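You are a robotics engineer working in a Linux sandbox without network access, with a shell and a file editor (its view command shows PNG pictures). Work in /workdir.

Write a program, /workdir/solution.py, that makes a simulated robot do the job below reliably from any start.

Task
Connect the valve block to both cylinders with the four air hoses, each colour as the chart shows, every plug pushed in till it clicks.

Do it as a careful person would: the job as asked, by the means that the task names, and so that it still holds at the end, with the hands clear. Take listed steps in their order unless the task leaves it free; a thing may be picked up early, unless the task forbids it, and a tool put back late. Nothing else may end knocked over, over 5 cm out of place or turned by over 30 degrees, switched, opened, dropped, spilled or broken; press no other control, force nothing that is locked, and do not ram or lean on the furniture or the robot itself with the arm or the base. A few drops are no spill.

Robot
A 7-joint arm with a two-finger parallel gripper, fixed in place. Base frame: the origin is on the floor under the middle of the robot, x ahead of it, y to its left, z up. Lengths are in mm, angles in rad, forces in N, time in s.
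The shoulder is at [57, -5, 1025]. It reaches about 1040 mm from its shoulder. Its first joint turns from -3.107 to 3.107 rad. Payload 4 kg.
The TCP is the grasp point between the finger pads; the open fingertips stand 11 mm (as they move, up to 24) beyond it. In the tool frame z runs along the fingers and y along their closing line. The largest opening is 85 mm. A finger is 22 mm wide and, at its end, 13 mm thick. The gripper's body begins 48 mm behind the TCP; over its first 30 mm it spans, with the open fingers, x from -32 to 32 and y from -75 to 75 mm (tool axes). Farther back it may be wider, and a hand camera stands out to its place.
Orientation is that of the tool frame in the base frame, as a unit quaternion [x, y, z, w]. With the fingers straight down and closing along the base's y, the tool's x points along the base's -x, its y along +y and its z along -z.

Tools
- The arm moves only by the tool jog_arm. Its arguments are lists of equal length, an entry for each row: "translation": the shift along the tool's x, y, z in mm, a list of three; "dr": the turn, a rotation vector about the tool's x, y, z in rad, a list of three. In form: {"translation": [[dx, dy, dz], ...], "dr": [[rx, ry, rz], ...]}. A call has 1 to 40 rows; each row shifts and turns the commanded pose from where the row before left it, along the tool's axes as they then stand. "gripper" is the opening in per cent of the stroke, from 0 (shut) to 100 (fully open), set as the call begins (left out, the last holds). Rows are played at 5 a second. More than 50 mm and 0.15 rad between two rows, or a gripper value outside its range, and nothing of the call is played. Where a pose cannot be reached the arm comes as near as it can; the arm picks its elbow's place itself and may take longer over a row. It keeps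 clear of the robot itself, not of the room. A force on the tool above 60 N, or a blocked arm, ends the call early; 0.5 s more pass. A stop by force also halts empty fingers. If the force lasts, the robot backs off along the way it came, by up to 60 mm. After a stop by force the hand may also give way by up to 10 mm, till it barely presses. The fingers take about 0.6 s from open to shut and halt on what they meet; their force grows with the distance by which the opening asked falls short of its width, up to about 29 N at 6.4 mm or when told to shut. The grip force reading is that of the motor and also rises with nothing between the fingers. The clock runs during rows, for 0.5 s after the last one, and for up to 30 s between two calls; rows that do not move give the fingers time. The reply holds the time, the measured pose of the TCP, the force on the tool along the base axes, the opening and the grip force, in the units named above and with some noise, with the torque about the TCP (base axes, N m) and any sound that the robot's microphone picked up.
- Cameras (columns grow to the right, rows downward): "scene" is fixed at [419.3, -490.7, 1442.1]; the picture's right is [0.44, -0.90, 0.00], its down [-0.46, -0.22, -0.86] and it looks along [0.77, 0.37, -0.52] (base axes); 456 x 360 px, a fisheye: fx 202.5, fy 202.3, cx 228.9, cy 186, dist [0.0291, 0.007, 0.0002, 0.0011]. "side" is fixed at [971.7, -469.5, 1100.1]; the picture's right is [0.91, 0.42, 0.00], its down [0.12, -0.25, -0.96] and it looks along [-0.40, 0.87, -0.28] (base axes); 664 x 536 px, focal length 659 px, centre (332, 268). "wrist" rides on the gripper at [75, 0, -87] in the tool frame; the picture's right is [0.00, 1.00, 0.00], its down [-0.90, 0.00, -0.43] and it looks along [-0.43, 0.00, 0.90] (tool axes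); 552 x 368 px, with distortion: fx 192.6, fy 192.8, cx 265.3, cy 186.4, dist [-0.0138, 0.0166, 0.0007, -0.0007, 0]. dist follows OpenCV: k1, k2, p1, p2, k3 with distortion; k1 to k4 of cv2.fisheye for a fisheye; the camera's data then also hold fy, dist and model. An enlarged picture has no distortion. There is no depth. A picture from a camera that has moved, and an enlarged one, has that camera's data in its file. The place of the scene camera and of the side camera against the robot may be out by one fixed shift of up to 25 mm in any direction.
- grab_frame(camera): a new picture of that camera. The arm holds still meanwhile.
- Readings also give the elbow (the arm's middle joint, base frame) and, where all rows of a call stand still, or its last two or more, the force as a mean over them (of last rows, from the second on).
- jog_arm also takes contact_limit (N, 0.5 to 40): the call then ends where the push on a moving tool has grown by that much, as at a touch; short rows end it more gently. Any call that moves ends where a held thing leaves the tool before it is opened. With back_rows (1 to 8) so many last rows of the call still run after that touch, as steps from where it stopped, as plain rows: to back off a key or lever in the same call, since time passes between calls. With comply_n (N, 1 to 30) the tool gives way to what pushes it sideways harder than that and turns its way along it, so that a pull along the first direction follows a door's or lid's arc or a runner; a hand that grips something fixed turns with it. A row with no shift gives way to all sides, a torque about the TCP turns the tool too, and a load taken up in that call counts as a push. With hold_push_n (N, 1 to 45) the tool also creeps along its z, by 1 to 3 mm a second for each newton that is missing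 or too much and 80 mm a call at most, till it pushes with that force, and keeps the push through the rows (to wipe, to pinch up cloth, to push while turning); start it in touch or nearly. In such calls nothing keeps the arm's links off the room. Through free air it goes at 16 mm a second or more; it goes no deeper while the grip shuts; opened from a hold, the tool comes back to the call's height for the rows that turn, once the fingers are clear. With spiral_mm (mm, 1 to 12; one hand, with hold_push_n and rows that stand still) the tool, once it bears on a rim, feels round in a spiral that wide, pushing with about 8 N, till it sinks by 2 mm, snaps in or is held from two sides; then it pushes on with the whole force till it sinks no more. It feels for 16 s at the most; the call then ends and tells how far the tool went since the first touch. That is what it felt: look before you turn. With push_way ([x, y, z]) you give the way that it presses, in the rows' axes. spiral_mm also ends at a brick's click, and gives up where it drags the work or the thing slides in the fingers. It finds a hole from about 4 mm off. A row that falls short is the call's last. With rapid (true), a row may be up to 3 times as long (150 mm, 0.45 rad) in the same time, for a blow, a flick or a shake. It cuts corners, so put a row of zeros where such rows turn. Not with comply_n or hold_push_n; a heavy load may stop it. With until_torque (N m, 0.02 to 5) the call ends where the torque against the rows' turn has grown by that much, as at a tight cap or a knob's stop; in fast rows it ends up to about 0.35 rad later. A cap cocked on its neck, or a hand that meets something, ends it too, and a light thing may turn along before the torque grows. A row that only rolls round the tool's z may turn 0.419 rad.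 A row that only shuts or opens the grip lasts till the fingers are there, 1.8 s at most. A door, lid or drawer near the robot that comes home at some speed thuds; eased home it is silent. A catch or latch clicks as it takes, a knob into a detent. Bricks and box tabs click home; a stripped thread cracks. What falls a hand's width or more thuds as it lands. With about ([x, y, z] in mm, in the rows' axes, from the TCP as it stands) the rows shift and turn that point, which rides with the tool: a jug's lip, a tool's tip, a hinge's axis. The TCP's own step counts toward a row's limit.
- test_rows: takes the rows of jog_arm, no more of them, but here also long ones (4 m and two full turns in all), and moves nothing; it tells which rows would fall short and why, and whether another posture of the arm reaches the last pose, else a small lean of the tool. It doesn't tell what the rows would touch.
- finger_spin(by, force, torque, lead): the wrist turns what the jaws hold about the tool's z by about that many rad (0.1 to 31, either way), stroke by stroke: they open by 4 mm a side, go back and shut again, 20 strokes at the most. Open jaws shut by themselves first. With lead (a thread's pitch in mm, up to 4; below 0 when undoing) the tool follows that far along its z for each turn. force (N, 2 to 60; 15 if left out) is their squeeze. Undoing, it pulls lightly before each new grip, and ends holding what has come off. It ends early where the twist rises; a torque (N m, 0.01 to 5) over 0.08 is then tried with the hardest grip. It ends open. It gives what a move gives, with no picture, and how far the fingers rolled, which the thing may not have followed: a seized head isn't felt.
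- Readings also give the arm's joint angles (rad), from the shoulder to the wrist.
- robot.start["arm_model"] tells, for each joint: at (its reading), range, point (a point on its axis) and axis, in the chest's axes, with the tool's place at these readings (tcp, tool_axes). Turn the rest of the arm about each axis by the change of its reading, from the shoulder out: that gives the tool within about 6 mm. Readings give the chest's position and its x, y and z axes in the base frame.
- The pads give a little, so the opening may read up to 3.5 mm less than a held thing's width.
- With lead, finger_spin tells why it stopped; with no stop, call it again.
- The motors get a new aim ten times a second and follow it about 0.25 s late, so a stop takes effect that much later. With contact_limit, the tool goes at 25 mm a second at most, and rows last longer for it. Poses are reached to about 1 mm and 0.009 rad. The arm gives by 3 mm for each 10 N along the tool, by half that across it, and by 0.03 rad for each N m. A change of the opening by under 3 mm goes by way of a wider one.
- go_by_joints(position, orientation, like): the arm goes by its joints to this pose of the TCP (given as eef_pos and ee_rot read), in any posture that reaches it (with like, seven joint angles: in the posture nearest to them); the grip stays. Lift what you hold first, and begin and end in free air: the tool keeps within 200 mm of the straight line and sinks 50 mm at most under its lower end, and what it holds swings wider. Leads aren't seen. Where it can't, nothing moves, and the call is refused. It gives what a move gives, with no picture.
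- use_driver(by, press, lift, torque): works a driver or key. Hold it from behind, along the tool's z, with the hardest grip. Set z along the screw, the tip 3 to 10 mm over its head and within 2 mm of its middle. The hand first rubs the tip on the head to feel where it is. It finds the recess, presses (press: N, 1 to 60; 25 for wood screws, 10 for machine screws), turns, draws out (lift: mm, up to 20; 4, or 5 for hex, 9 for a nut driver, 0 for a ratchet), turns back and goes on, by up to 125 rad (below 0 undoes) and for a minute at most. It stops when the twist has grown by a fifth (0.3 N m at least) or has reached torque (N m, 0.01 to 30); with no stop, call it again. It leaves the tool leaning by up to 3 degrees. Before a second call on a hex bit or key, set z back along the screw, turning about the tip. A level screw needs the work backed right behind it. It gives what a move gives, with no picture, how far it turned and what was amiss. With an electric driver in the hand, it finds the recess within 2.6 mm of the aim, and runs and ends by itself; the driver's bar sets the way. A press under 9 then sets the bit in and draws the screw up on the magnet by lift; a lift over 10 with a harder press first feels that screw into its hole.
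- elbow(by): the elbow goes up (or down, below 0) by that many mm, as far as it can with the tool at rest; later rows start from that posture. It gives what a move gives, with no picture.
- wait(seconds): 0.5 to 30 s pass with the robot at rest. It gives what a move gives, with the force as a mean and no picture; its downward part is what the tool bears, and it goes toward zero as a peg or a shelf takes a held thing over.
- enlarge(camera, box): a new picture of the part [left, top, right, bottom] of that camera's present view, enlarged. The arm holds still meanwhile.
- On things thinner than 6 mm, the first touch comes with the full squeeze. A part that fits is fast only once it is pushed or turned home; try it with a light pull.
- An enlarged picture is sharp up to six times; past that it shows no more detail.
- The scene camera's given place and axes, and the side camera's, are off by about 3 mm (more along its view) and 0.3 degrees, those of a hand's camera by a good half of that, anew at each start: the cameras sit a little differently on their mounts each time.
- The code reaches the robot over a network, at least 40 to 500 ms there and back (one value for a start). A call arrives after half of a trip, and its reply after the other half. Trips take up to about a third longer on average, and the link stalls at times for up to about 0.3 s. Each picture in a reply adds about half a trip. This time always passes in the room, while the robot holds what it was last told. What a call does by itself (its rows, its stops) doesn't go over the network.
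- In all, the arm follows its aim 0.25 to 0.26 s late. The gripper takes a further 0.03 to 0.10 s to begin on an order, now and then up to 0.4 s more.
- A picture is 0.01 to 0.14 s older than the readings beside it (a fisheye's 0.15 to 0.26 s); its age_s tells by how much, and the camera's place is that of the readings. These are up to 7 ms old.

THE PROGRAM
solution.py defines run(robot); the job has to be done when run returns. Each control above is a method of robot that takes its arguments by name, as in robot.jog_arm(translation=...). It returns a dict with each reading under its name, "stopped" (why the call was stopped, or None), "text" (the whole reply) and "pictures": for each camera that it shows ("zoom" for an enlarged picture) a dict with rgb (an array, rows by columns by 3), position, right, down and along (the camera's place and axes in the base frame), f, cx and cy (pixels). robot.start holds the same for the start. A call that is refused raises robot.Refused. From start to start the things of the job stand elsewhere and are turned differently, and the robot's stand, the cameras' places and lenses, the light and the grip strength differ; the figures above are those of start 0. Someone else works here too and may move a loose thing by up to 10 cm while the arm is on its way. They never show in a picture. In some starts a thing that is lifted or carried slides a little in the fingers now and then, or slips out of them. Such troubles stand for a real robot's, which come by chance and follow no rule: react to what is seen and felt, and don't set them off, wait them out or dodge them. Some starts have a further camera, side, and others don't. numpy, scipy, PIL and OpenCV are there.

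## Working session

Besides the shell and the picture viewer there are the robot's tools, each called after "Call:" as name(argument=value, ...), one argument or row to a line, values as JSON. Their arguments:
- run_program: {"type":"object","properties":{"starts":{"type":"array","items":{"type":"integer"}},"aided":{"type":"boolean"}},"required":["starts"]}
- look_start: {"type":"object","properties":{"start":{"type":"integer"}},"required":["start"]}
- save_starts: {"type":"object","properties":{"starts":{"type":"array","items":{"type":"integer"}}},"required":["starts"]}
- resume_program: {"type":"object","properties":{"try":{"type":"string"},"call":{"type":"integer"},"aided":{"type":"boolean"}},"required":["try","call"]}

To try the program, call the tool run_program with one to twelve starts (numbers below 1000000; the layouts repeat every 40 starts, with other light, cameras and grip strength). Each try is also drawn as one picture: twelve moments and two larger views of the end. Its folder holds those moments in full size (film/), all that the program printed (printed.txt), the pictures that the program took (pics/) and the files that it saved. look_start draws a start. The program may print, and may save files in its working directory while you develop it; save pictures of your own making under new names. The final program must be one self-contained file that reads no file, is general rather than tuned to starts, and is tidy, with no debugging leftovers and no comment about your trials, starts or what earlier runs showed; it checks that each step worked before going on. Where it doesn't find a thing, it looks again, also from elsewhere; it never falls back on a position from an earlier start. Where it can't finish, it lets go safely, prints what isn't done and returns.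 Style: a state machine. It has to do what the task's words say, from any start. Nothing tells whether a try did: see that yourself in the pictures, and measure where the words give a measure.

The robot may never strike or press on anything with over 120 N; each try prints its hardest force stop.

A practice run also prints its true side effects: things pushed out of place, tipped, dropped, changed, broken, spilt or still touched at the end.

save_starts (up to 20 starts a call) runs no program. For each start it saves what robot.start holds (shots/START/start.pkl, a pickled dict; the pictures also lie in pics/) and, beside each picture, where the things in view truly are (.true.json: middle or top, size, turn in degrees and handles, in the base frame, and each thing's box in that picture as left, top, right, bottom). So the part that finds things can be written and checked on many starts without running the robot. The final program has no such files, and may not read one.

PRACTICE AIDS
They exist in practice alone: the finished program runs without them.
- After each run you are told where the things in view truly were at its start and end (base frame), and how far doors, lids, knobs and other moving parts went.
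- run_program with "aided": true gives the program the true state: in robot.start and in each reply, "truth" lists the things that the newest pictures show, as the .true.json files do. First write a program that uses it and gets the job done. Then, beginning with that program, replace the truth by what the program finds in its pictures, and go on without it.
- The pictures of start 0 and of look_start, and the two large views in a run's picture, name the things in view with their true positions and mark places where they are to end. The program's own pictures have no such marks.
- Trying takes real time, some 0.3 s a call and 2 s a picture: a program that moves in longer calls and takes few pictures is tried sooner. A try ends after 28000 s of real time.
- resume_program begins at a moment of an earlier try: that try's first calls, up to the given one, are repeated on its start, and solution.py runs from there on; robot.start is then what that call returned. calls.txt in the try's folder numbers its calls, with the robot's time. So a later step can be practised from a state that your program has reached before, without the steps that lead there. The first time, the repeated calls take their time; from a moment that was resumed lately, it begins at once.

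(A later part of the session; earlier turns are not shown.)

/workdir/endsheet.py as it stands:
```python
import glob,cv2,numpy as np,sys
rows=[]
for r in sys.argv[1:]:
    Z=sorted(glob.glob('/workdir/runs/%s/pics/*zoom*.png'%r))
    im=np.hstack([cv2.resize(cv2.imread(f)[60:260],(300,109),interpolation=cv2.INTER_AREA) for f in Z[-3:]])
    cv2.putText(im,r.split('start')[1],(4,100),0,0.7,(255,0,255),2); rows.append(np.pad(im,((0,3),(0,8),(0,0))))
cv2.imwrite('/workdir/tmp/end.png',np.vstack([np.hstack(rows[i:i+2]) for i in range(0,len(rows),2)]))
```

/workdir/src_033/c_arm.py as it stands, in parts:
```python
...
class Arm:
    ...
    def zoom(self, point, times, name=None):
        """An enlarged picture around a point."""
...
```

Call:
run_program(
  starts=[121,123,125,126,128,130,132,133,135,137,138,140],
)

```text
start 121: the program ran to its end; ended at 561 s after 265 calls; force stops 0; side effects: none; picture: runs/038_start121/film.png
truly, at the start (base frame, mm): red air hose middle [753.0, 286.0, 743.0]; red plug middle [631.0, 241.0, 747.0], turned -59.0 degrees; red plug middle [657.0, 198.0, 747.0], turned -59.0 degrees; blue air hose middle [212.0, 732.0, 743.0]; blue plug middle [82.0, 731.0, 747.0], turned -79.0 degrees; blue plug middle [92.0, 682.0, 747.0], turned -79.0 degrees; yellow air hose middle [264.0, 615.0, 800.0]; yellow plug middle [197.0, 540.0, 747.0], turned -31.0 degrees; yellow plug middle [240.0, 514.0, 747.0], turned -32.0 degrees; green air hose middle [746.0, 175.0, 743.0]; green plug middle [635.0, 106.0, 747.0], turned -48.0 degrees; green plug middle [668.0, 70.0, 747.0], turned -48.0 degrees
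truly, at the end (base frame, mm): red air hose middle [224.0, 433.0, 761.0]; red plug middle [347.0, 487.0, 780.0], turned 135.0 degrees; red plug middle [281.0, 553.0, 780.0], turned 135.0 degrees; blue air hose middle [384.0, 291.0, 763.0]; blue plug middle [550.0, 284.0, 780.0], turned 135.0 degrees; blue plug middle [380.0, 455.0, 780.0], turned 135.0 degrees; yellow air hose middle [245.0, 432.0, 759.0]; yellow plug middle [412.0, 422.0, 780.0], turned 134.0 degrees; yellow plug middle [242.0, 593.0, 780.0], turned 136.0 degrees; green air hose middle [388.0, 269.0, 758.0]; green plug middle [510.0, 324.0, 780.0], turned 135.0 degrees; green plug middle [444.0, 390.0, 780.0], turned 135.0 degrees; hose chart middle [604.0, 610.0, 873.0], turned -26.0 degrees
All four hoses are connected as the chart shows.

start 123: the program ran to its end; ended at 730 s after 300 calls; force stops 0; side effects: none; picture: runs/038_start123/film.png
truly, at the start (base frame, mm): red air hose middle [486.0, 335.0, 743.0]; red plug middle [448.0, 210.0, 747.0], turned -6.0 degrees; red plug middle [498.0, 205.0, 747.0], turned -6.0 degrees; blue air hose middle [91.0, 783.0, 743.0]; blue plug middle [-13.0, 705.0, 747.0], turned -43.0 degrees; blue plug middle [23.0, 671.0, 747.0], turned -43.0 degrees; yellow air hose middle [254.0, 672.0, 743.0]; yellow plug middle [249.0, 601.0, 747.0], turned -55.0 degrees; yellow plug middle [278.0, 560.0, 747.0], turned -55.0 degrees; green air hose middle [797.0, 174.0, 743.0]; green plug middle [687.0, 105.0, 747.0], turned -47.0 degrees; green plug middle [721.0, 69.0, 747.0], turned -47.0 degrees
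truly, at the end (base frame, mm): red air hose middle [264.0, 464.0, 760.0]; red plug middle [382.0, 523.0, 780.0], turned 135.0 degrees; red plug middle [316.0, 588.0, 780.0], turned 135.0 degrees; blue air hose middle [418.0, 327.0, 763.0]; blue plug middle [585.0, 320.0, 780.0], turned 135.0 degrees; blue plug middle [415.0, 490.0, 780.0], turned 135.0 degrees; yellow air hose middle [305.0, 456.0, 760.0]; yellow plug middle [447.0, 457.0, 780.0], turned 134.0 degrees; yellow plug middle [277.0, 628.0, 780.0], turned 135.0 degrees; green air hose middle [424.0, 305.0, 758.0]; green plug middle [546.0, 359.0, 780.0], turned 135.0 degrees; green plug middle [480.0, 425.0, 780.0], turned 135.0 degrees
All four hoses are connected as the chart shows.

start 125: the program ran to its end; ended at 560 s after 277 calls; force stops 0; side effects: none; picture: runs/038_start125/film.png
truly, at the start (base frame, mm): red air hose middle [570.0, 177.0, 743.0]; red plug middle [445.0, 132.0, 747.0], turned -35.0 degrees; red plug middle [486.0, 103.0, 747.0], turned -35.0 degrees; blue air hose middle [72.0, 717.0, 743.0]; blue plug middle [-32.0, 638.0, 747.0], turned -42.0 degrees; blue plug middle [5.0, 605.0, 747.0], turned -42.0 degrees; yellow air hose middle [183.0, 633.0, 743.0]; yellow plug middle [75.0, 560.0, 747.0], turned -45.0 degrees; yellow plug middle [111.0, 525.0, 747.0], turned -45.0 degrees; green air hose middle [718.0, 112.0, 743.0]; green plug middle [603.0, 50.0, 747.0], turned -51.0 degrees; green plug middle [634.0, 11.0, 747.0], turned -51.0 degrees
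truly, at the end (base frame, mm): red air hose middle [208.0, 389.0, 761.0]; red plug middle [347.0, 416.0, 780.0], turned 135.0 degrees; red plug middle [281.0, 482.0, 780.0], turned 135.0 degrees; blue air hose middle [384.0, 221.0, 764.0]; blue plug middle [550.0, 214.0, 780.0], turned 134.0 degrees; blue plug middle [380.0, 384.0, 780.0], turned 135.0 degrees; yellow air hose middle [249.0, 358.0, 758.0]; yellow plug middle [412.0, 352.0, 780.0], turned 135.0 degrees; yellow plug middle [242.0, 522.0, 780.0], turned 135.0 degrees; green air hose middle [388.0, 199.0, 759.0]; green plug middle [510.0, 253.0, 780.0], turned 135.0 degrees; green plug middle [445.0, 319.0, 780.0], turned 135.0 degrees; hose chart middle [671.0, 515.0, 873.0], turned -55.0 degrees
All four hoses are connected as the chart shows.

start 126: the program ran to its end; ended at 555 s after 268 calls; force stops 0; side effects: none; picture: runs/038_start126/film.png
truly, at the start (base frame, mm): red air hose middle [681.0, 70.0, 743.0]; red plug middle [550.0, 65.0, 747.0], turned -76.0 degrees; red plug middle [562.0, 16.0, 747.0], turned -76.0 degrees; blue air hose middle [199.0, 759.0, 743.0]; blue plug middle [72.0, 729.0, 747.0], turned -66.0 degrees; blue plug middle [93.0, 683.0, 747.0], turned -66.0 degrees; yellow air hose middle [257.0, 623.0, 743.0]; yellow plug middle [203.0, 522.0, 747.0], turned -39.0 degrees; yellow plug middle [241.0, 491.0, 747.0], turned -39.0 degrees; green air hose middle [800.0, 161.0, 744.0]; green plug middle [674.0, 125.0, 747.0], turned -63.0 degrees; green plug middle [700.0, 77.0, 748.0], turned -62.0 degrees; hose chart middle [617.0, 554.0, 873.0], turned -50.0 degrees
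truly, at the end (base frame, mm): red air hose middle [259.0, 398.0, 761.0]; red plug middle [382.0, 452.0, 780.0], turned 135.0 degrees; red plug middle [316.0, 518.0, 780.0], turned 135.0 degrees; blue air hose middle [418.0, 256.0, 764.0]; blue plug middle [585.0, 249.0, 780.0], turned 135.0 degrees; blue plug middle [415.0, 419.0, 780.0], turned 135.0 degrees; yellow air hose middle [296.0, 388.0, 760.0]; yellow plug middle [447.0, 387.0, 780.0], turned 135.0 degrees; yellow plug middle [277.0, 557.0, 780.0], turned 136.0 degrees; green air hose middle [423.0, 235.0, 758.0]; green plug middle [546.0, 289.0, 780.0], turned 135.0 degrees; green plug middle [480.0, 354.0, 780.0], turned 135.0 degrees; hose chart middle [617.0, 554.0, 873.0], turned -50.0 degrees
All four hoses are connected as the chart shows.

start 128: the program ran to its end; ended at 646 s after 260 calls; force stops 0; side effects: none; picture: runs/038_start128/film.png
truly, at the start (base frame, mm): red air hose middle [488.0, -314.0, 743.0]; red plug middle [359.0, -295.0, 747.0], turned -87.0 degrees; red plug middle [362.0, -345.0, 747.0], turned -87.0 degrees; blue air hose middle [554.0, 486.0, 743.0]; blue plug middle [425.0, 474.0, 747.0], turned -73.0 degrees; blue plug middle [439.0, 426.0, 747.0], turned -73.0 degrees; yellow air hose middle [457.0, 296.0, 743.0]; yellow plug middle [329.0, 272.0, 747.0], turned -68.0 degrees; yellow plug middle [348.0, 225.0, 747.0], turned -68.0 degrees; green air hose middle [510.0, -460.0, 743.0]; green plug middle [383.0, -435.0, 747.0], turned -90.0 degrees; green plug middle [382.0, -485.0, 747.0], turned -90.0 degrees; hose chart middle [772.0, -18.0, 873.0], turned -93.0 degrees
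truly, at the end (base frame, mm): red air hose middle [365.0, 97.0, 761.0]; red plug middle [490.0, 49.0, 780.0], turned 90.0 degrees; red plug middle [490.0, 142.0, 780.0], turned 90.0 degrees; blue air hose middle [377.0, -115.0, 764.0]; blue plug middle [490.0, -238.0, 780.0], turned 90.0 degrees; blue plug middle [489.0, 3.0, 780.0], turned 90.0 degrees; yellow air hose middle [379.0, 78.0, 759.0]; yellow plug middle [489.0, -43.0, 780.0], turned 89.0 degrees; yellow plug middle [490.0, 198.0, 780.0], turned 91.0 degrees; green air hose middle [365.0, -134.0, 758.0]; green plug middle [490.0, -182.0, 780.0], turned 90.0 degrees; green plug middle [490.0, -89.0, 780.0], turned 90.0 degrees; hose chart middle [772.0, -18.0, 873.0], turned -93.0 degrees
All four hoses are connected as the chart shows.

start 130: the program ran to its end; ended at 839 s after 413 calls; force stops 1, the hardest at 66 N; side effects: none; picture: runs/038_start130/film.png
truly, at the start (base frame, mm): red air hose middle [621.0, 154.0, 743.0]; red plug middle [506.0, 111.0, 747.0], turned -15.0 degrees; red plug middle [555.0, 98.0, 747.0], turned -15.0 degrees; blue air hose middle [171.0, 747.0, 743.0]; blue plug middle [89.0, 646.0, 747.0], turned -28.0 degrees; blue plug middle [134.0, 622.0, 748.0], turned -28.0 degrees; yellow air hose middle [113.0, 579.0, 743.0]; yellow plug middle [54.0, 464.0, 747.0], turned -16.0 degrees; yellow plug middle [102.0, 450.0, 747.0], turned -16.0 degrees; green air hose middle [824.0, 124.0, 743.0]; green plug middle [740.0, 24.0, 747.0], turned -29.0 degrees; green plug middle [784.0, 0.0, 747.0], turned -29.0 degrees
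truly, at the end (base frame, mm): red air hose middle [283.0, 418.0, 770.0]; red plug middle [316.0, 446.0, 780.0], turned 136.0 degrees; red plug middle [381.0, 381.0, 780.0], turned 134.0 degrees; blue air hose middle [419.0, 184.0, 766.0]; blue plug middle [585.0, 179.0, 780.0], turned 134.0 degrees; blue plug middle [415.0, 349.0, 780.0], turned 135.0 degrees; yellow air hose middle [298.0, 311.0, 761.0]; yellow plug middle [447.0, 316.0, 780.0], turned 134.0 degrees; yellow plug middle [276.0, 485.0, 780.0], turned 136.0 degrees; green air hose middle [427.0, 170.0, 760.0]; green plug middle [480.0, 284.0, 780.0], turned 135.0 degrees; green plug middle [546.0, 218.0, 780.0], turned 135.0 degrees
All four hoses are connected as the chart shows.

start 132: the program ran to its end; ended at 571 s after 263 calls; force stops 0; side effects: none; picture: runs/038_start132/film.png
truly, at the start (base frame, mm): red air hose middle [587.0, 251.0, 743.0]; red plug middle [453.0, 260.0, 747.0], turned -68.0 degrees; red plug middle [471.0, 214.0, 747.0], turned -68.0 degrees; blue air hose middle [107.0, 763.0, 743.0]; blue plug middle [4.0, 683.0, 747.0], turned -42.0 degrees; blue plug middle [41.0, 650.0, 747.0], turned -42.0 degrees; yellow air hose middle [220.0, 622.0, 743.0]; yellow plug middle [176.0, 553.0, 747.0], turned -71.0 degrees; yellow plug middle [191.0, 506.0, 747.0], turned -71.0 degrees; green air hose middle [700.0, 115.0, 743.0]; green plug middle [592.0, 42.0, 747.0], turned -45.0 degrees; green plug middle [627.0, 7.0, 747.0], turned -45.0 degrees
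truly, at the end (base frame, mm): red air hose middle [215.0, 446.0, 761.0]; red plug middle [347.0, 487.0, 780.0], turned 135.0 degrees; red plug middle [281.0, 553.0, 780.0], turned 136.0 degrees; blue air hose middle [383.0, 292.0, 764.0]; blue plug middle [550.0, 284.0, 780.0], turned 135.0 degrees; blue plug middle [379.0, 455.0, 780.0], turned 135.0 degrees; yellow air hose middle [264.0, 423.0, 760.0]; yellow plug middle [412.0, 422.0, 780.0], turned 135.0 degrees; yellow plug middle [241.0, 592.0, 780.0], turned 135.0 degrees; green air hose middle [387.0, 270.0, 758.0]; green plug middle [510.0, 323.0, 780.0], turned 135.0 degrees; green plug middle [445.0, 390.0, 780.0], turned 135.0 degrees; hose chart middle [534.0, 645.0, 873.0], turned -46.0 degrees
All four hoses are connected as the chart shows.

start 133: the program ran to its end; ended at 771 s after 293 calls; force stops 0; side effects: none; picture: runs/038_start133/film.png
truly, at the start (base frame, mm): red air hose middle [513.0, 288.0, 743.0]; red plug middle [394.0, 250.0, 747.0], turned -24.0 degrees; red plug middle [440.0, 230.0, 747.0], turned -23.0 degrees; blue air hose middle [179.0, 781.0, 743.0]; blue plug middle [51.0, 756.0, 747.0], turned -68.0 degrees; blue plug middle [70.0, 710.0, 747.0], turned -68.0 degrees; yellow air hose middle [226.0, 574.0, 774.0]; yellow plug middle [115.0, 526.0, 747.0], turned -49.0 degrees; yellow plug middle [148.0, 488.0, 748.0], turned -49.0 degrees; green air hose middle [766.0, 236.0, 743.0]; green plug middle [638.0, 213.0, 747.0], turned -69.0 degrees; green plug middle [656.0, 167.0, 747.0], turned -69.0 degrees
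truly, at the end (base frame, mm): red air hose middle [186.0, 510.0, 770.0]; red plug middle [246.0, 588.0, 780.0], turned 135.0 degrees; red plug middle [311.0, 522.0, 780.0], turned 135.0 degrees; blue air hose middle [349.0, 326.0, 764.0]; blue plug middle [515.0, 320.0, 780.0], turned 135.0 degrees; blue plug middle [344.0, 490.0, 780.0], turned 135.0 degrees; yellow air hose middle [215.0, 463.0, 754.0]; yellow plug middle [377.0, 457.0, 780.0], turned 135.0 degrees; yellow plug middle [207.0, 627.0, 780.0], turned 137.0 degrees; green air hose middle [353.0, 304.0, 759.0]; green plug middle [475.0, 359.0, 780.0], turned 135.0 degrees; green plug middle [409.0, 425.0, 780.0], turned 135.0 degrees
All four hoses are connected as the chart shows.

start 135: the program ran to its end; ended at 741 s after 280 calls; force stops 0; side effects: none; picture: runs/038_start135/film.png
truly, at the start (base frame, mm): red air hose middle [452.0, -282.0, 743.0]; red plug middle [331.0, -226.0, 747.0], turned -91.0 degrees; red plug middle [330.0, -276.0, 747.0], turned -91.0 degrees; blue air hose middle [494.0, 422.0, 743.0]; blue plug middle [364.0, 432.0, 747.0], turned -83.0 degrees; blue plug middle [370.0, 382.0, 747.0], turned -83.0 degrees; yellow air hose middle [529.0, 273.0, 744.0]; yellow plug middle [471.0, 218.0, 747.0], turned -96.0 degrees; yellow plug middle [465.0, 169.0, 747.0], turned -97.0 degrees; green air hose middle [556.0, -452.0, 743.0]; green plug middle [436.0, -402.0, 747.0], turned -102.0 degrees; green plug middle [426.0, -451.0, 747.0], turned -102.0 degrees; hose chart middle [708.0, -6.0, 873.0], turned -97.0 degrees
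truly, at the end (base frame, mm): red air hose middle [367.0, 113.0, 760.0]; red plug middle [490.0, 49.0, 780.0], turned 90.0 degrees; red plug middle [490.0, 142.0, 780.0], turned 91.0 degrees; blue air hose middle [377.0, -116.0, 762.0]; blue plug middle [489.0, -238.0, 780.0], turned 90.0 degrees; blue plug middle [490.0, 3.0, 780.0], turned 90.0 degrees; yellow air hose middle [440.0, 41.0, 757.0]; yellow plug middle [489.0, 198.0, 780.0], turned 90.0 degrees; yellow plug middle [490.0, -43.0, 780.0], turned 90.0 degrees; green air hose middle [365.0, -134.0, 758.0]; green plug middle [490.0, -182.0, 780.0], turned 90.0 degrees; green plug middle [490.0, -89.0, 780.0], turned 90.0 degrees; hose chart middle [708.0, -6.0, 873.0], turned -97.0 degrees
All four hoses are connected as the chart shows.

start 137: the program ran to its end; ended at 642 s after 274 calls; force stops 0; side effects: none; picture: runs/038_start137/film.png
truly, at the start (base frame, mm): red air hose middle [531.0, -363.0, 743.0]; red plug middle [443.0, -263.0, 747.0], turned -113.0 degrees; red plug middle [423.0, -309.0, 747.0], turned -113.0 degrees; blue air hose middle [558.0, 345.0, 743.0]; blue plug middle [453.0, 422.0, 747.0], turned -115.0 degrees; blue plug middle [432.0, 377.0, 747.0], turned -115.0 degrees; yellow air hose middle [604.0, 211.0, 743.0]; yellow plug middle [500.0, 289.0, 747.0], turned -116.0 degrees; yellow plug middle [478.0, 244.0, 747.0], turned -116.0 degrees; green air hose middle [574.0, -500.0, 743.0]; green plug middle [444.0, -487.0, 747.0], turned -85.0 degrees; green plug middle [449.0, -537.0, 747.0], turned -85.0 degrees
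truly, at the end (base frame, mm): red air hose middle [370.0, 72.0, 762.0]; red plug middle [490.0, -1.0, 780.0], turned 90.0 degrees; red plug middle [490.0, 92.0, 780.0], turned 90.0 degrees; blue air hose middle [377.0, -166.0, 763.0]; blue plug middle [490.0, -288.0, 780.0], turned 90.0 degrees; blue plug middle [490.0, -47.0, 780.0], turned 90.0 degrees; yellow air hose middle [379.0, 28.0, 758.0]; yellow plug middle [490.0, -93.0, 780.0], turned 89.0 degrees; yellow plug middle [490.0, 148.0, 780.0], turned 90.0 degrees; green air hose middle [365.0, -184.0, 757.0]; green plug middle [490.0, -232.0, 780.0], turned 90.0 degrees; green plug middle [489.0, -139.0, 780.0], turned 90.0 degrees; hose chart middle [783.0, -170.0, 873.0], turned -107.0 degrees
All four hoses are connected as the chart shows.

start 138: the program ran to its end; ended at 715 s after 305 calls; force stops 0; side effects: none; picture: runs/038_start138/film.png
truly, at the start (base frame, mm): red air hose middle [760.0, 151.0, 743.0]; red plug middle [633.0, 196.0, 747.0], turned -100.0 degrees; red plug middle [632.0, 128.0, 747.0], turned -91.0 degrees; blue air hose middle [103.0, 715.0, 743.0]; blue plug middle [28.0, 608.0, 747.0], turned -24.0 degrees; blue plug middle [74.0, 588.0, 747.0], turned -24.0 degrees; yellow air hose middle [253.0, 653.0, 743.0]; yellow plug middle [226.0, 540.0, 747.0], turned -20.0 degrees; yellow plug middle [273.0, 523.0, 747.0], turned -20.0 degrees; green air hose middle [767.0, 169.0, 747.0]; green plug middle [669.0, 82.0, 748.0], turned -42.0 degrees; green plug middle [708.0, 53.0, 748.0], turned -36.0 degrees
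truly, at the end (base frame, mm): red air hose middle [268.0, 399.0, 762.0]; red plug middle [316.0, 518.0, 780.0], turned 136.0 degrees; red plug middle [382.0, 452.0, 780.0], turned 135.0 degrees; blue air hose middle [419.0, 256.0, 763.0]; blue plug middle [585.0, 249.0, 780.0], turned 135.0 degrees; blue plug middle [414.0, 419.0, 780.0], turned 135.0 degrees; yellow air hose middle [299.0, 389.0, 760.0]; yellow plug middle [447.0, 387.0, 780.0], turned 134.0 degrees; yellow plug middle [277.0, 557.0, 780.0], turned 135.0 degrees; green air hose middle [423.0, 235.0, 757.0]; green plug middle [546.0, 289.0, 780.0], turned 135.0 degrees; green plug middle [480.0, 354.0, 780.0], turned 135.0 degrees
All four hoses are connected as the chart shows.

start 140: the program ran to its end; ended at 790 s after 316 calls; force stops 0; side effects: none; picture: runs/038_start140/film.png
truly, at the start (base frame, mm): red air hose middle [468.0, -255.0, 745.0]; red plug middle [387.0, -168.0, 747.0], turned -70.0 degrees; red plug middle [403.0, -215.0, 747.0], turned -70.0 degrees; blue air hose middle [421.0, 470.0, 743.0]; blue plug middle [290.0, 471.0, 747.0], turned -80.0 degrees; blue plug middle [299.0, 422.0, 747.0], turned -80.0 degrees; yellow air hose middle [506.0, 317.0, 743.0]; yellow plug middle [409.0, 305.0, 747.0], turned -112.0 degrees; yellow plug middle [391.0, 258.0, 747.0], turned -112.0 degrees; green air hose middle [423.0, -290.0, 743.0]; green plug middle [296.0, -248.0, 747.0], turned -76.0 degrees; green plug middle [308.0, -296.0, 747.0], turned -76.0 degrees; hose chart middle [713.0, 110.0, 873.0], turned -106.0 degrees
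truly, at the end (base frame, mm): red air hose middle [359.0, 215.0, 762.0]; red plug middle [440.0, 99.0, 780.0], turned 90.0 degrees; red plug middle [440.0, 192.0, 780.0], turned 90.0 degrees; blue air hose middle [327.0, -66.0, 763.0]; blue plug middle [440.0, -188.0, 780.0], turned 90.0 degrees; blue plug middle [440.0, 53.0, 780.0], turned 90.0 degrees; yellow air hose middle [344.0, 104.0, 760.0]; yellow plug middle [440.0, 7.0, 780.0], turned 89.0 degrees; yellow plug middle [440.0, 248.0, 780.0], turned 90.0 degrees; green air hose middle [323.0, -51.0, 758.0]; green plug middle [440.0, -132.0, 779.0], turned 90.0 degrees; green plug middle [440.0, -39.0, 780.0], turned 90.0 degrees
All four hoses are connected as the chart shows.
```

```bash
cd /workdir && md5sum solution.py && python3 endsheet.py 038_start121 038_start123 038_start125 038_start126 038_start128 038_start130 038_start132 038_start133 038_start135 038_start137 038_start138 038_start140 && python3 - <<'EOF'
import numpy as np
r=[l.split() for l in open('runs/038_start130/calls.txt')]
d=np.diff([0]+[float(x[1]) for x in r])
s=''
for x,t in zip(r,d):
    k={'jog_arm':'','go_by_joints':'J','enlarge':'Z','grab_frame':'G'}[x[3]]
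    if k=='J': s+='\n%s@%s: '%(x[0],x[1])
    s+=('Z ' if k in('Z','G') else '%s%.1f '%(k,t))
print(s)
EOF
```

```text
2901c28785713b7429666831a88f6427  solution.py
1.6 
2@15.7: J14.1 2.0 Z Z 2.5 Z 2.6 Z 3.7 Z Z 3.1 
14@40.0: J9.3 1.2 Z 4.3 Z 1.5 Z Z Z Z Z 2.7 Z 2.1 0.8 1.5 1.2 1.3 1.4 1.6 1.5 5.4 7.1 8.2 1.9 Z 1.8 Z 1.7 1.2 2.3 3.6 3.6 3.7 2.2 1.9 1.2 1.6 1.3 2.4 
54@122.8: J8.3 1.2 Z 5.1 Z 1.7 0.8 1.3 1.2 1.3 1.2 1.4 1.7 1.6 5.7 1.8 Z 1.8 Z 1.7 1.3 1.2 1.3 2.1 3.7 3.6 3.7 2.2 2.3 1.2 1.7 1.4 2.4 
87@187.1: J6.1 1.2 Z 3.0 Z 1.7 0.9 1.2 1.2 1.3 1.2 1.5 1.6 1.5 5.4 8.6 2.3 8.2 1.9 Z 1.8 Z 1.7 1.3 1.2 1.3 2.3 3.7 2.2 2.3 1.2 1.6 1.4 1.9 
121@263.1: J8.7 1.2 Z 2.7 Z 1.6 Z 2.9 Z 1.8 Z 4.4 Z 1.7 Z 3.4 Z 2.1 1.3 3.2 4.4 1.4 1.3 1.8 1.3 2.2 Z 3.2 Z 1.7 Z 2.8 Z 1.7 Z 4.3 Z 1.7 Z 3.4 Z 2.4 1.2 3.3 7.9 1.5 1.2 1.7 1.5 2.6 Z 2.8 Z 1.7 Z 2.9 Z 1.7 Z 4.3 Z 1.7 Z 3.3 Z 2.1 1.3 3.4 12.3 1.9 1.2 1.7 1.2 1.8 Z 2.8 Z 2.2 0.9 1.2 1.2 1.3 1.4 1.7 1.4 13.2 1.8 Z 1.8 Z 1.6 1.2 1.2 1.3 2.2 3.7 2.2 1.5 1.2 1.7 1.2 3.3 
223@455.4: J9.2 1.3 Z 2.8 Z 2.0 5.3 1.2 1.2 1.2 1.6 1.7 1.6 5.9 2.6 1.5 1.2 1.7 2.0 1.0 
243@500.9: J9.5 1.2 Z 3.0 Z 2.1 1.0 1.2 1.3 1.4 1.7 1.4 5.5 8.6 1.5 8.2 1.9 Z 2.1 Z 1.6 1.2 2.3 3.6 2.3 2.2 1.3 1.6 1.4 1.9 
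273@572.4: J9.4 1.3 Z 4.5 Z 2.0 0.9 1.2 1.3 1.2 1.4 1.6 1.5 6.4 1.9 Z 1.9 Z 1.6 1.3 2.2 3.6 2.3 2.3 1.2 1.7 1.4 3.2 
301@629.8: J9.0 1.2 Z 2.5 Z 2.2 0.9 1.3 1.2 1.2 1.5 1.6 1.5 5.4 8.7 2.2 8.3 1.8 Z 1.8 Z 1.7 1.2 1.2 1.3 2.2 3.7 2.2 1.5 1.2 1.6 1.3 1.8 
334@703.2: J8.6 1.2 Z 7.6 Z 1.8 0.8 1.3 1.2 1.3 1.2 1.4 1.7 1.4 5.8 1.9 Z 1.9 Z 1.8 1.2 1.3 2.2 3.7 2.2 2.3 1.2 1.7 1.4 2.9 
364@762.4: J6.4 1.2 Z 1.0 2.0 Z 1.0 2.0 Z 1.0 1.8 Z 5.3 Z 2.0 0.8 1.3 1.2 1.3 1.4 1.7 1.4 5.4 1.8 Z 2.0 Z 1.8 1.3 1.2 1.3 2.2 3.7 2.2 1.9 1.2 1.7 1.4 1.6 
403@828.6: J8.1 1.3 Z 0.9 2.1 Z 0.9 2.1 Z 1.3 1.1 
```

View /workdir/tmp/end.png

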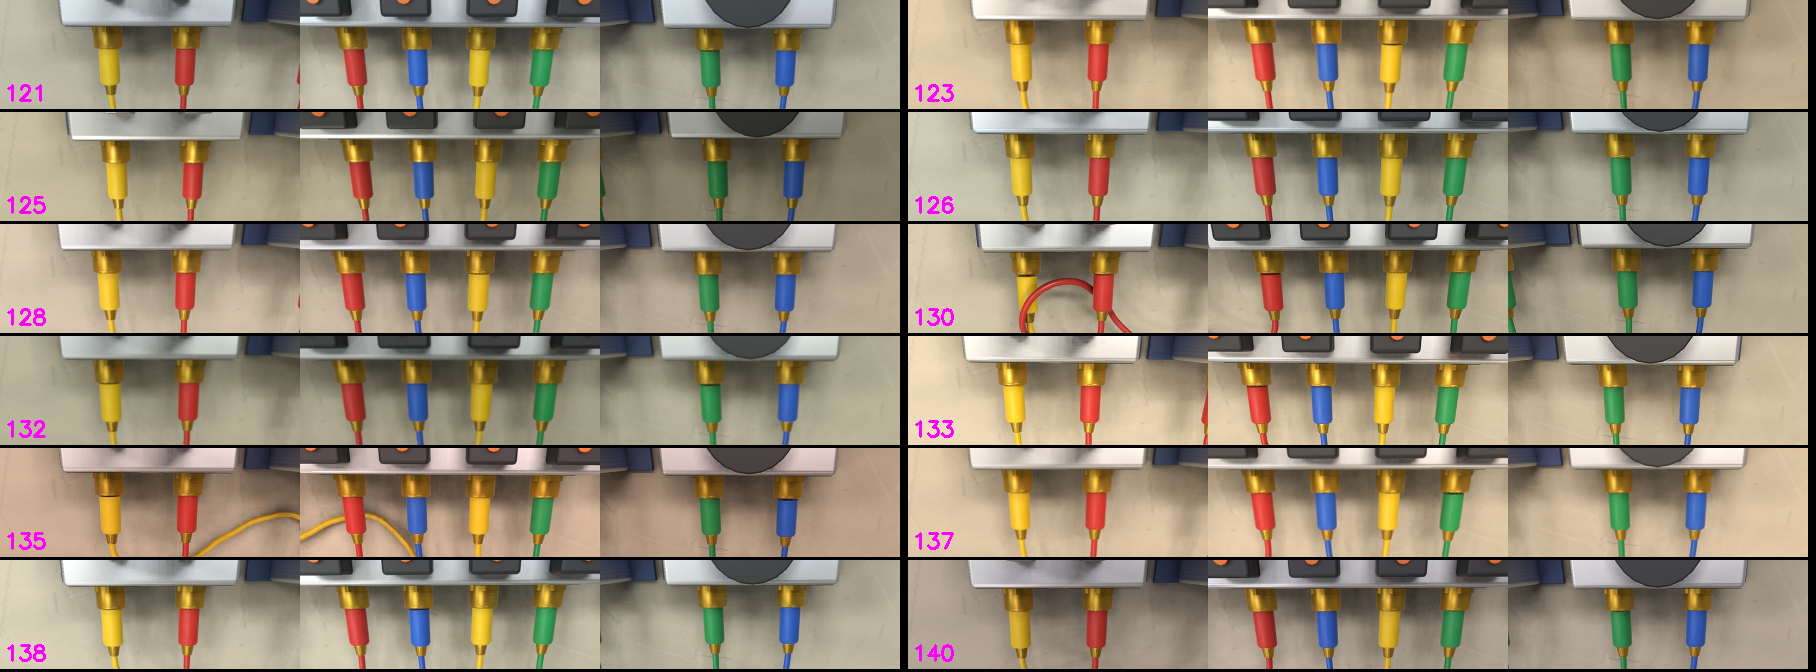

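View /workdir/runs/038_start130/film.png

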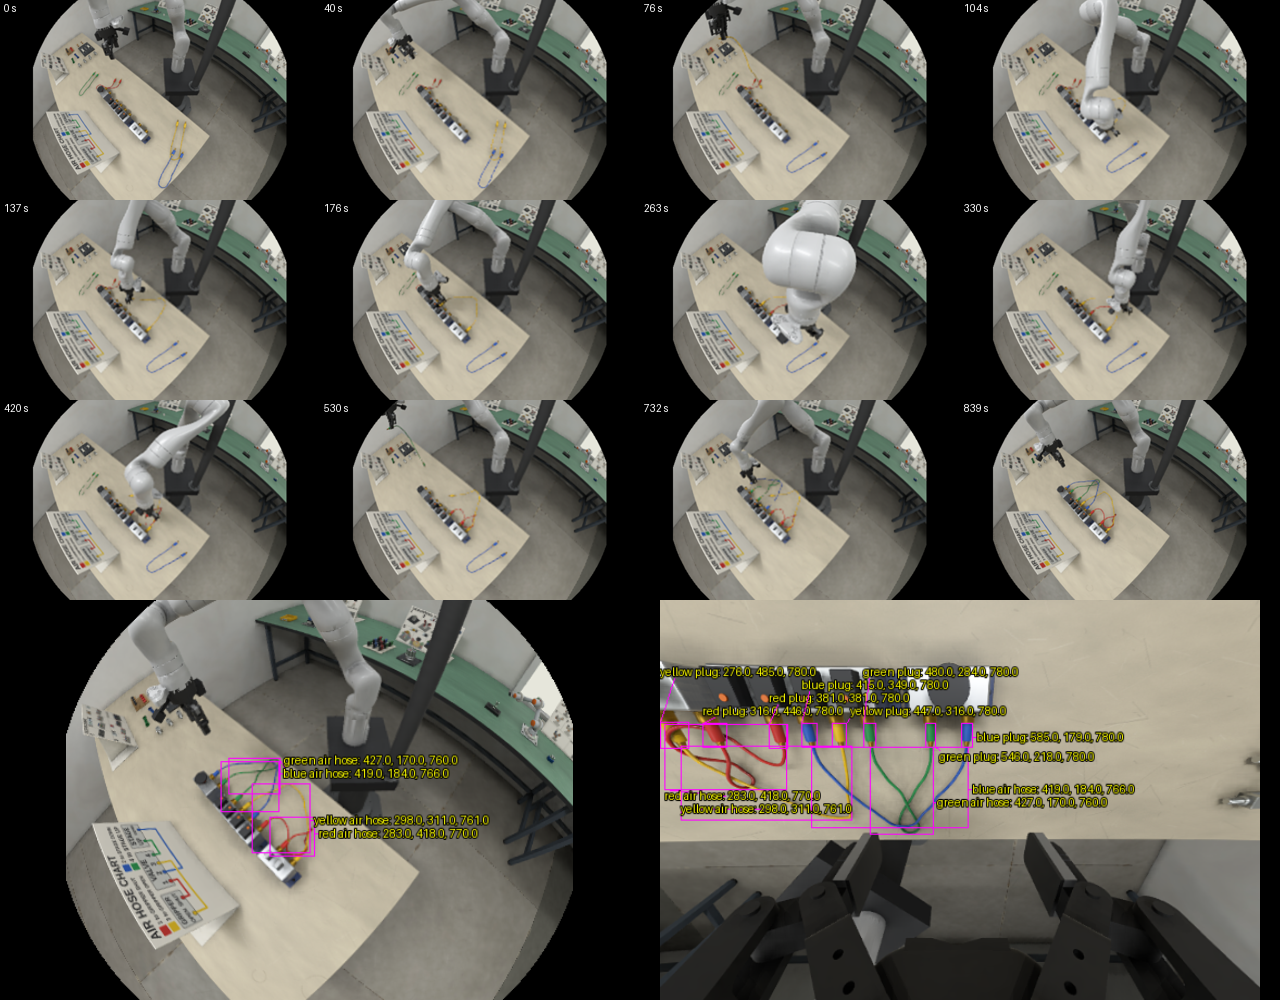

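```bash
cd /workdir && python3 - <<'EOF'
import cv2,numpy as np,glob
r=[l.split() for l in open('runs/038_start130/calls.txt')]
Z=sorted(glob.glob('runs/038_start130/pics/*zoom.png'))
calls=[x for x in r if x[3]=='enlarge']
print(len(Z),len(calls))
def sheet(sel,name):
    ims=[]
    for c,f in zip(calls,Z):
        if int(c[0]) in sel:
            i=cv2.resize(cv2.imread(f),(450,300),interpolation=cv2.INTER_AREA); cv2.putText(i,'%s t%s'%(c[0],c[1]),(4,20),0,0.6,(255,0,255),2); ims.append(i)
    while len(ims)%4: ims.append(np.zeros_like(ims[0]))
    cv2.imwrite(name,np.vstack([np.hstack(ims[i:i+4]) for i in range(0,len(ims),4)]))
print([c[0] for c in calls])
sheet([123,129,137,147,153,161,171,177,185,195,197,199,207,209,225,245],'tmp/s.png')
sheet(list(range(364,413)),'tmp/s2.png')
EOF
```

```text
78 78
['5', '7', '9', '12', '16', '18', '20', '21', '22', '23', '24', '26', '39', '41', '56', '58', '70', '72', '89', '91', '106', '108', '123', '125', '127', '129', '131', '133', '135', '137', '147', '149', '151', '153', '155', '157', '159', '161', '171', '173', '175', '177', '179', '181', '183', '185', '195', '197', '208', '210', '225', '227', '245', '247', '260', '262', '275', '277', '288', '290', '303', '305', '319', '321', '336', '338', '350', '352', '366', '369', '372', '375', '377', '388', '390', '405', '408', '411']
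```

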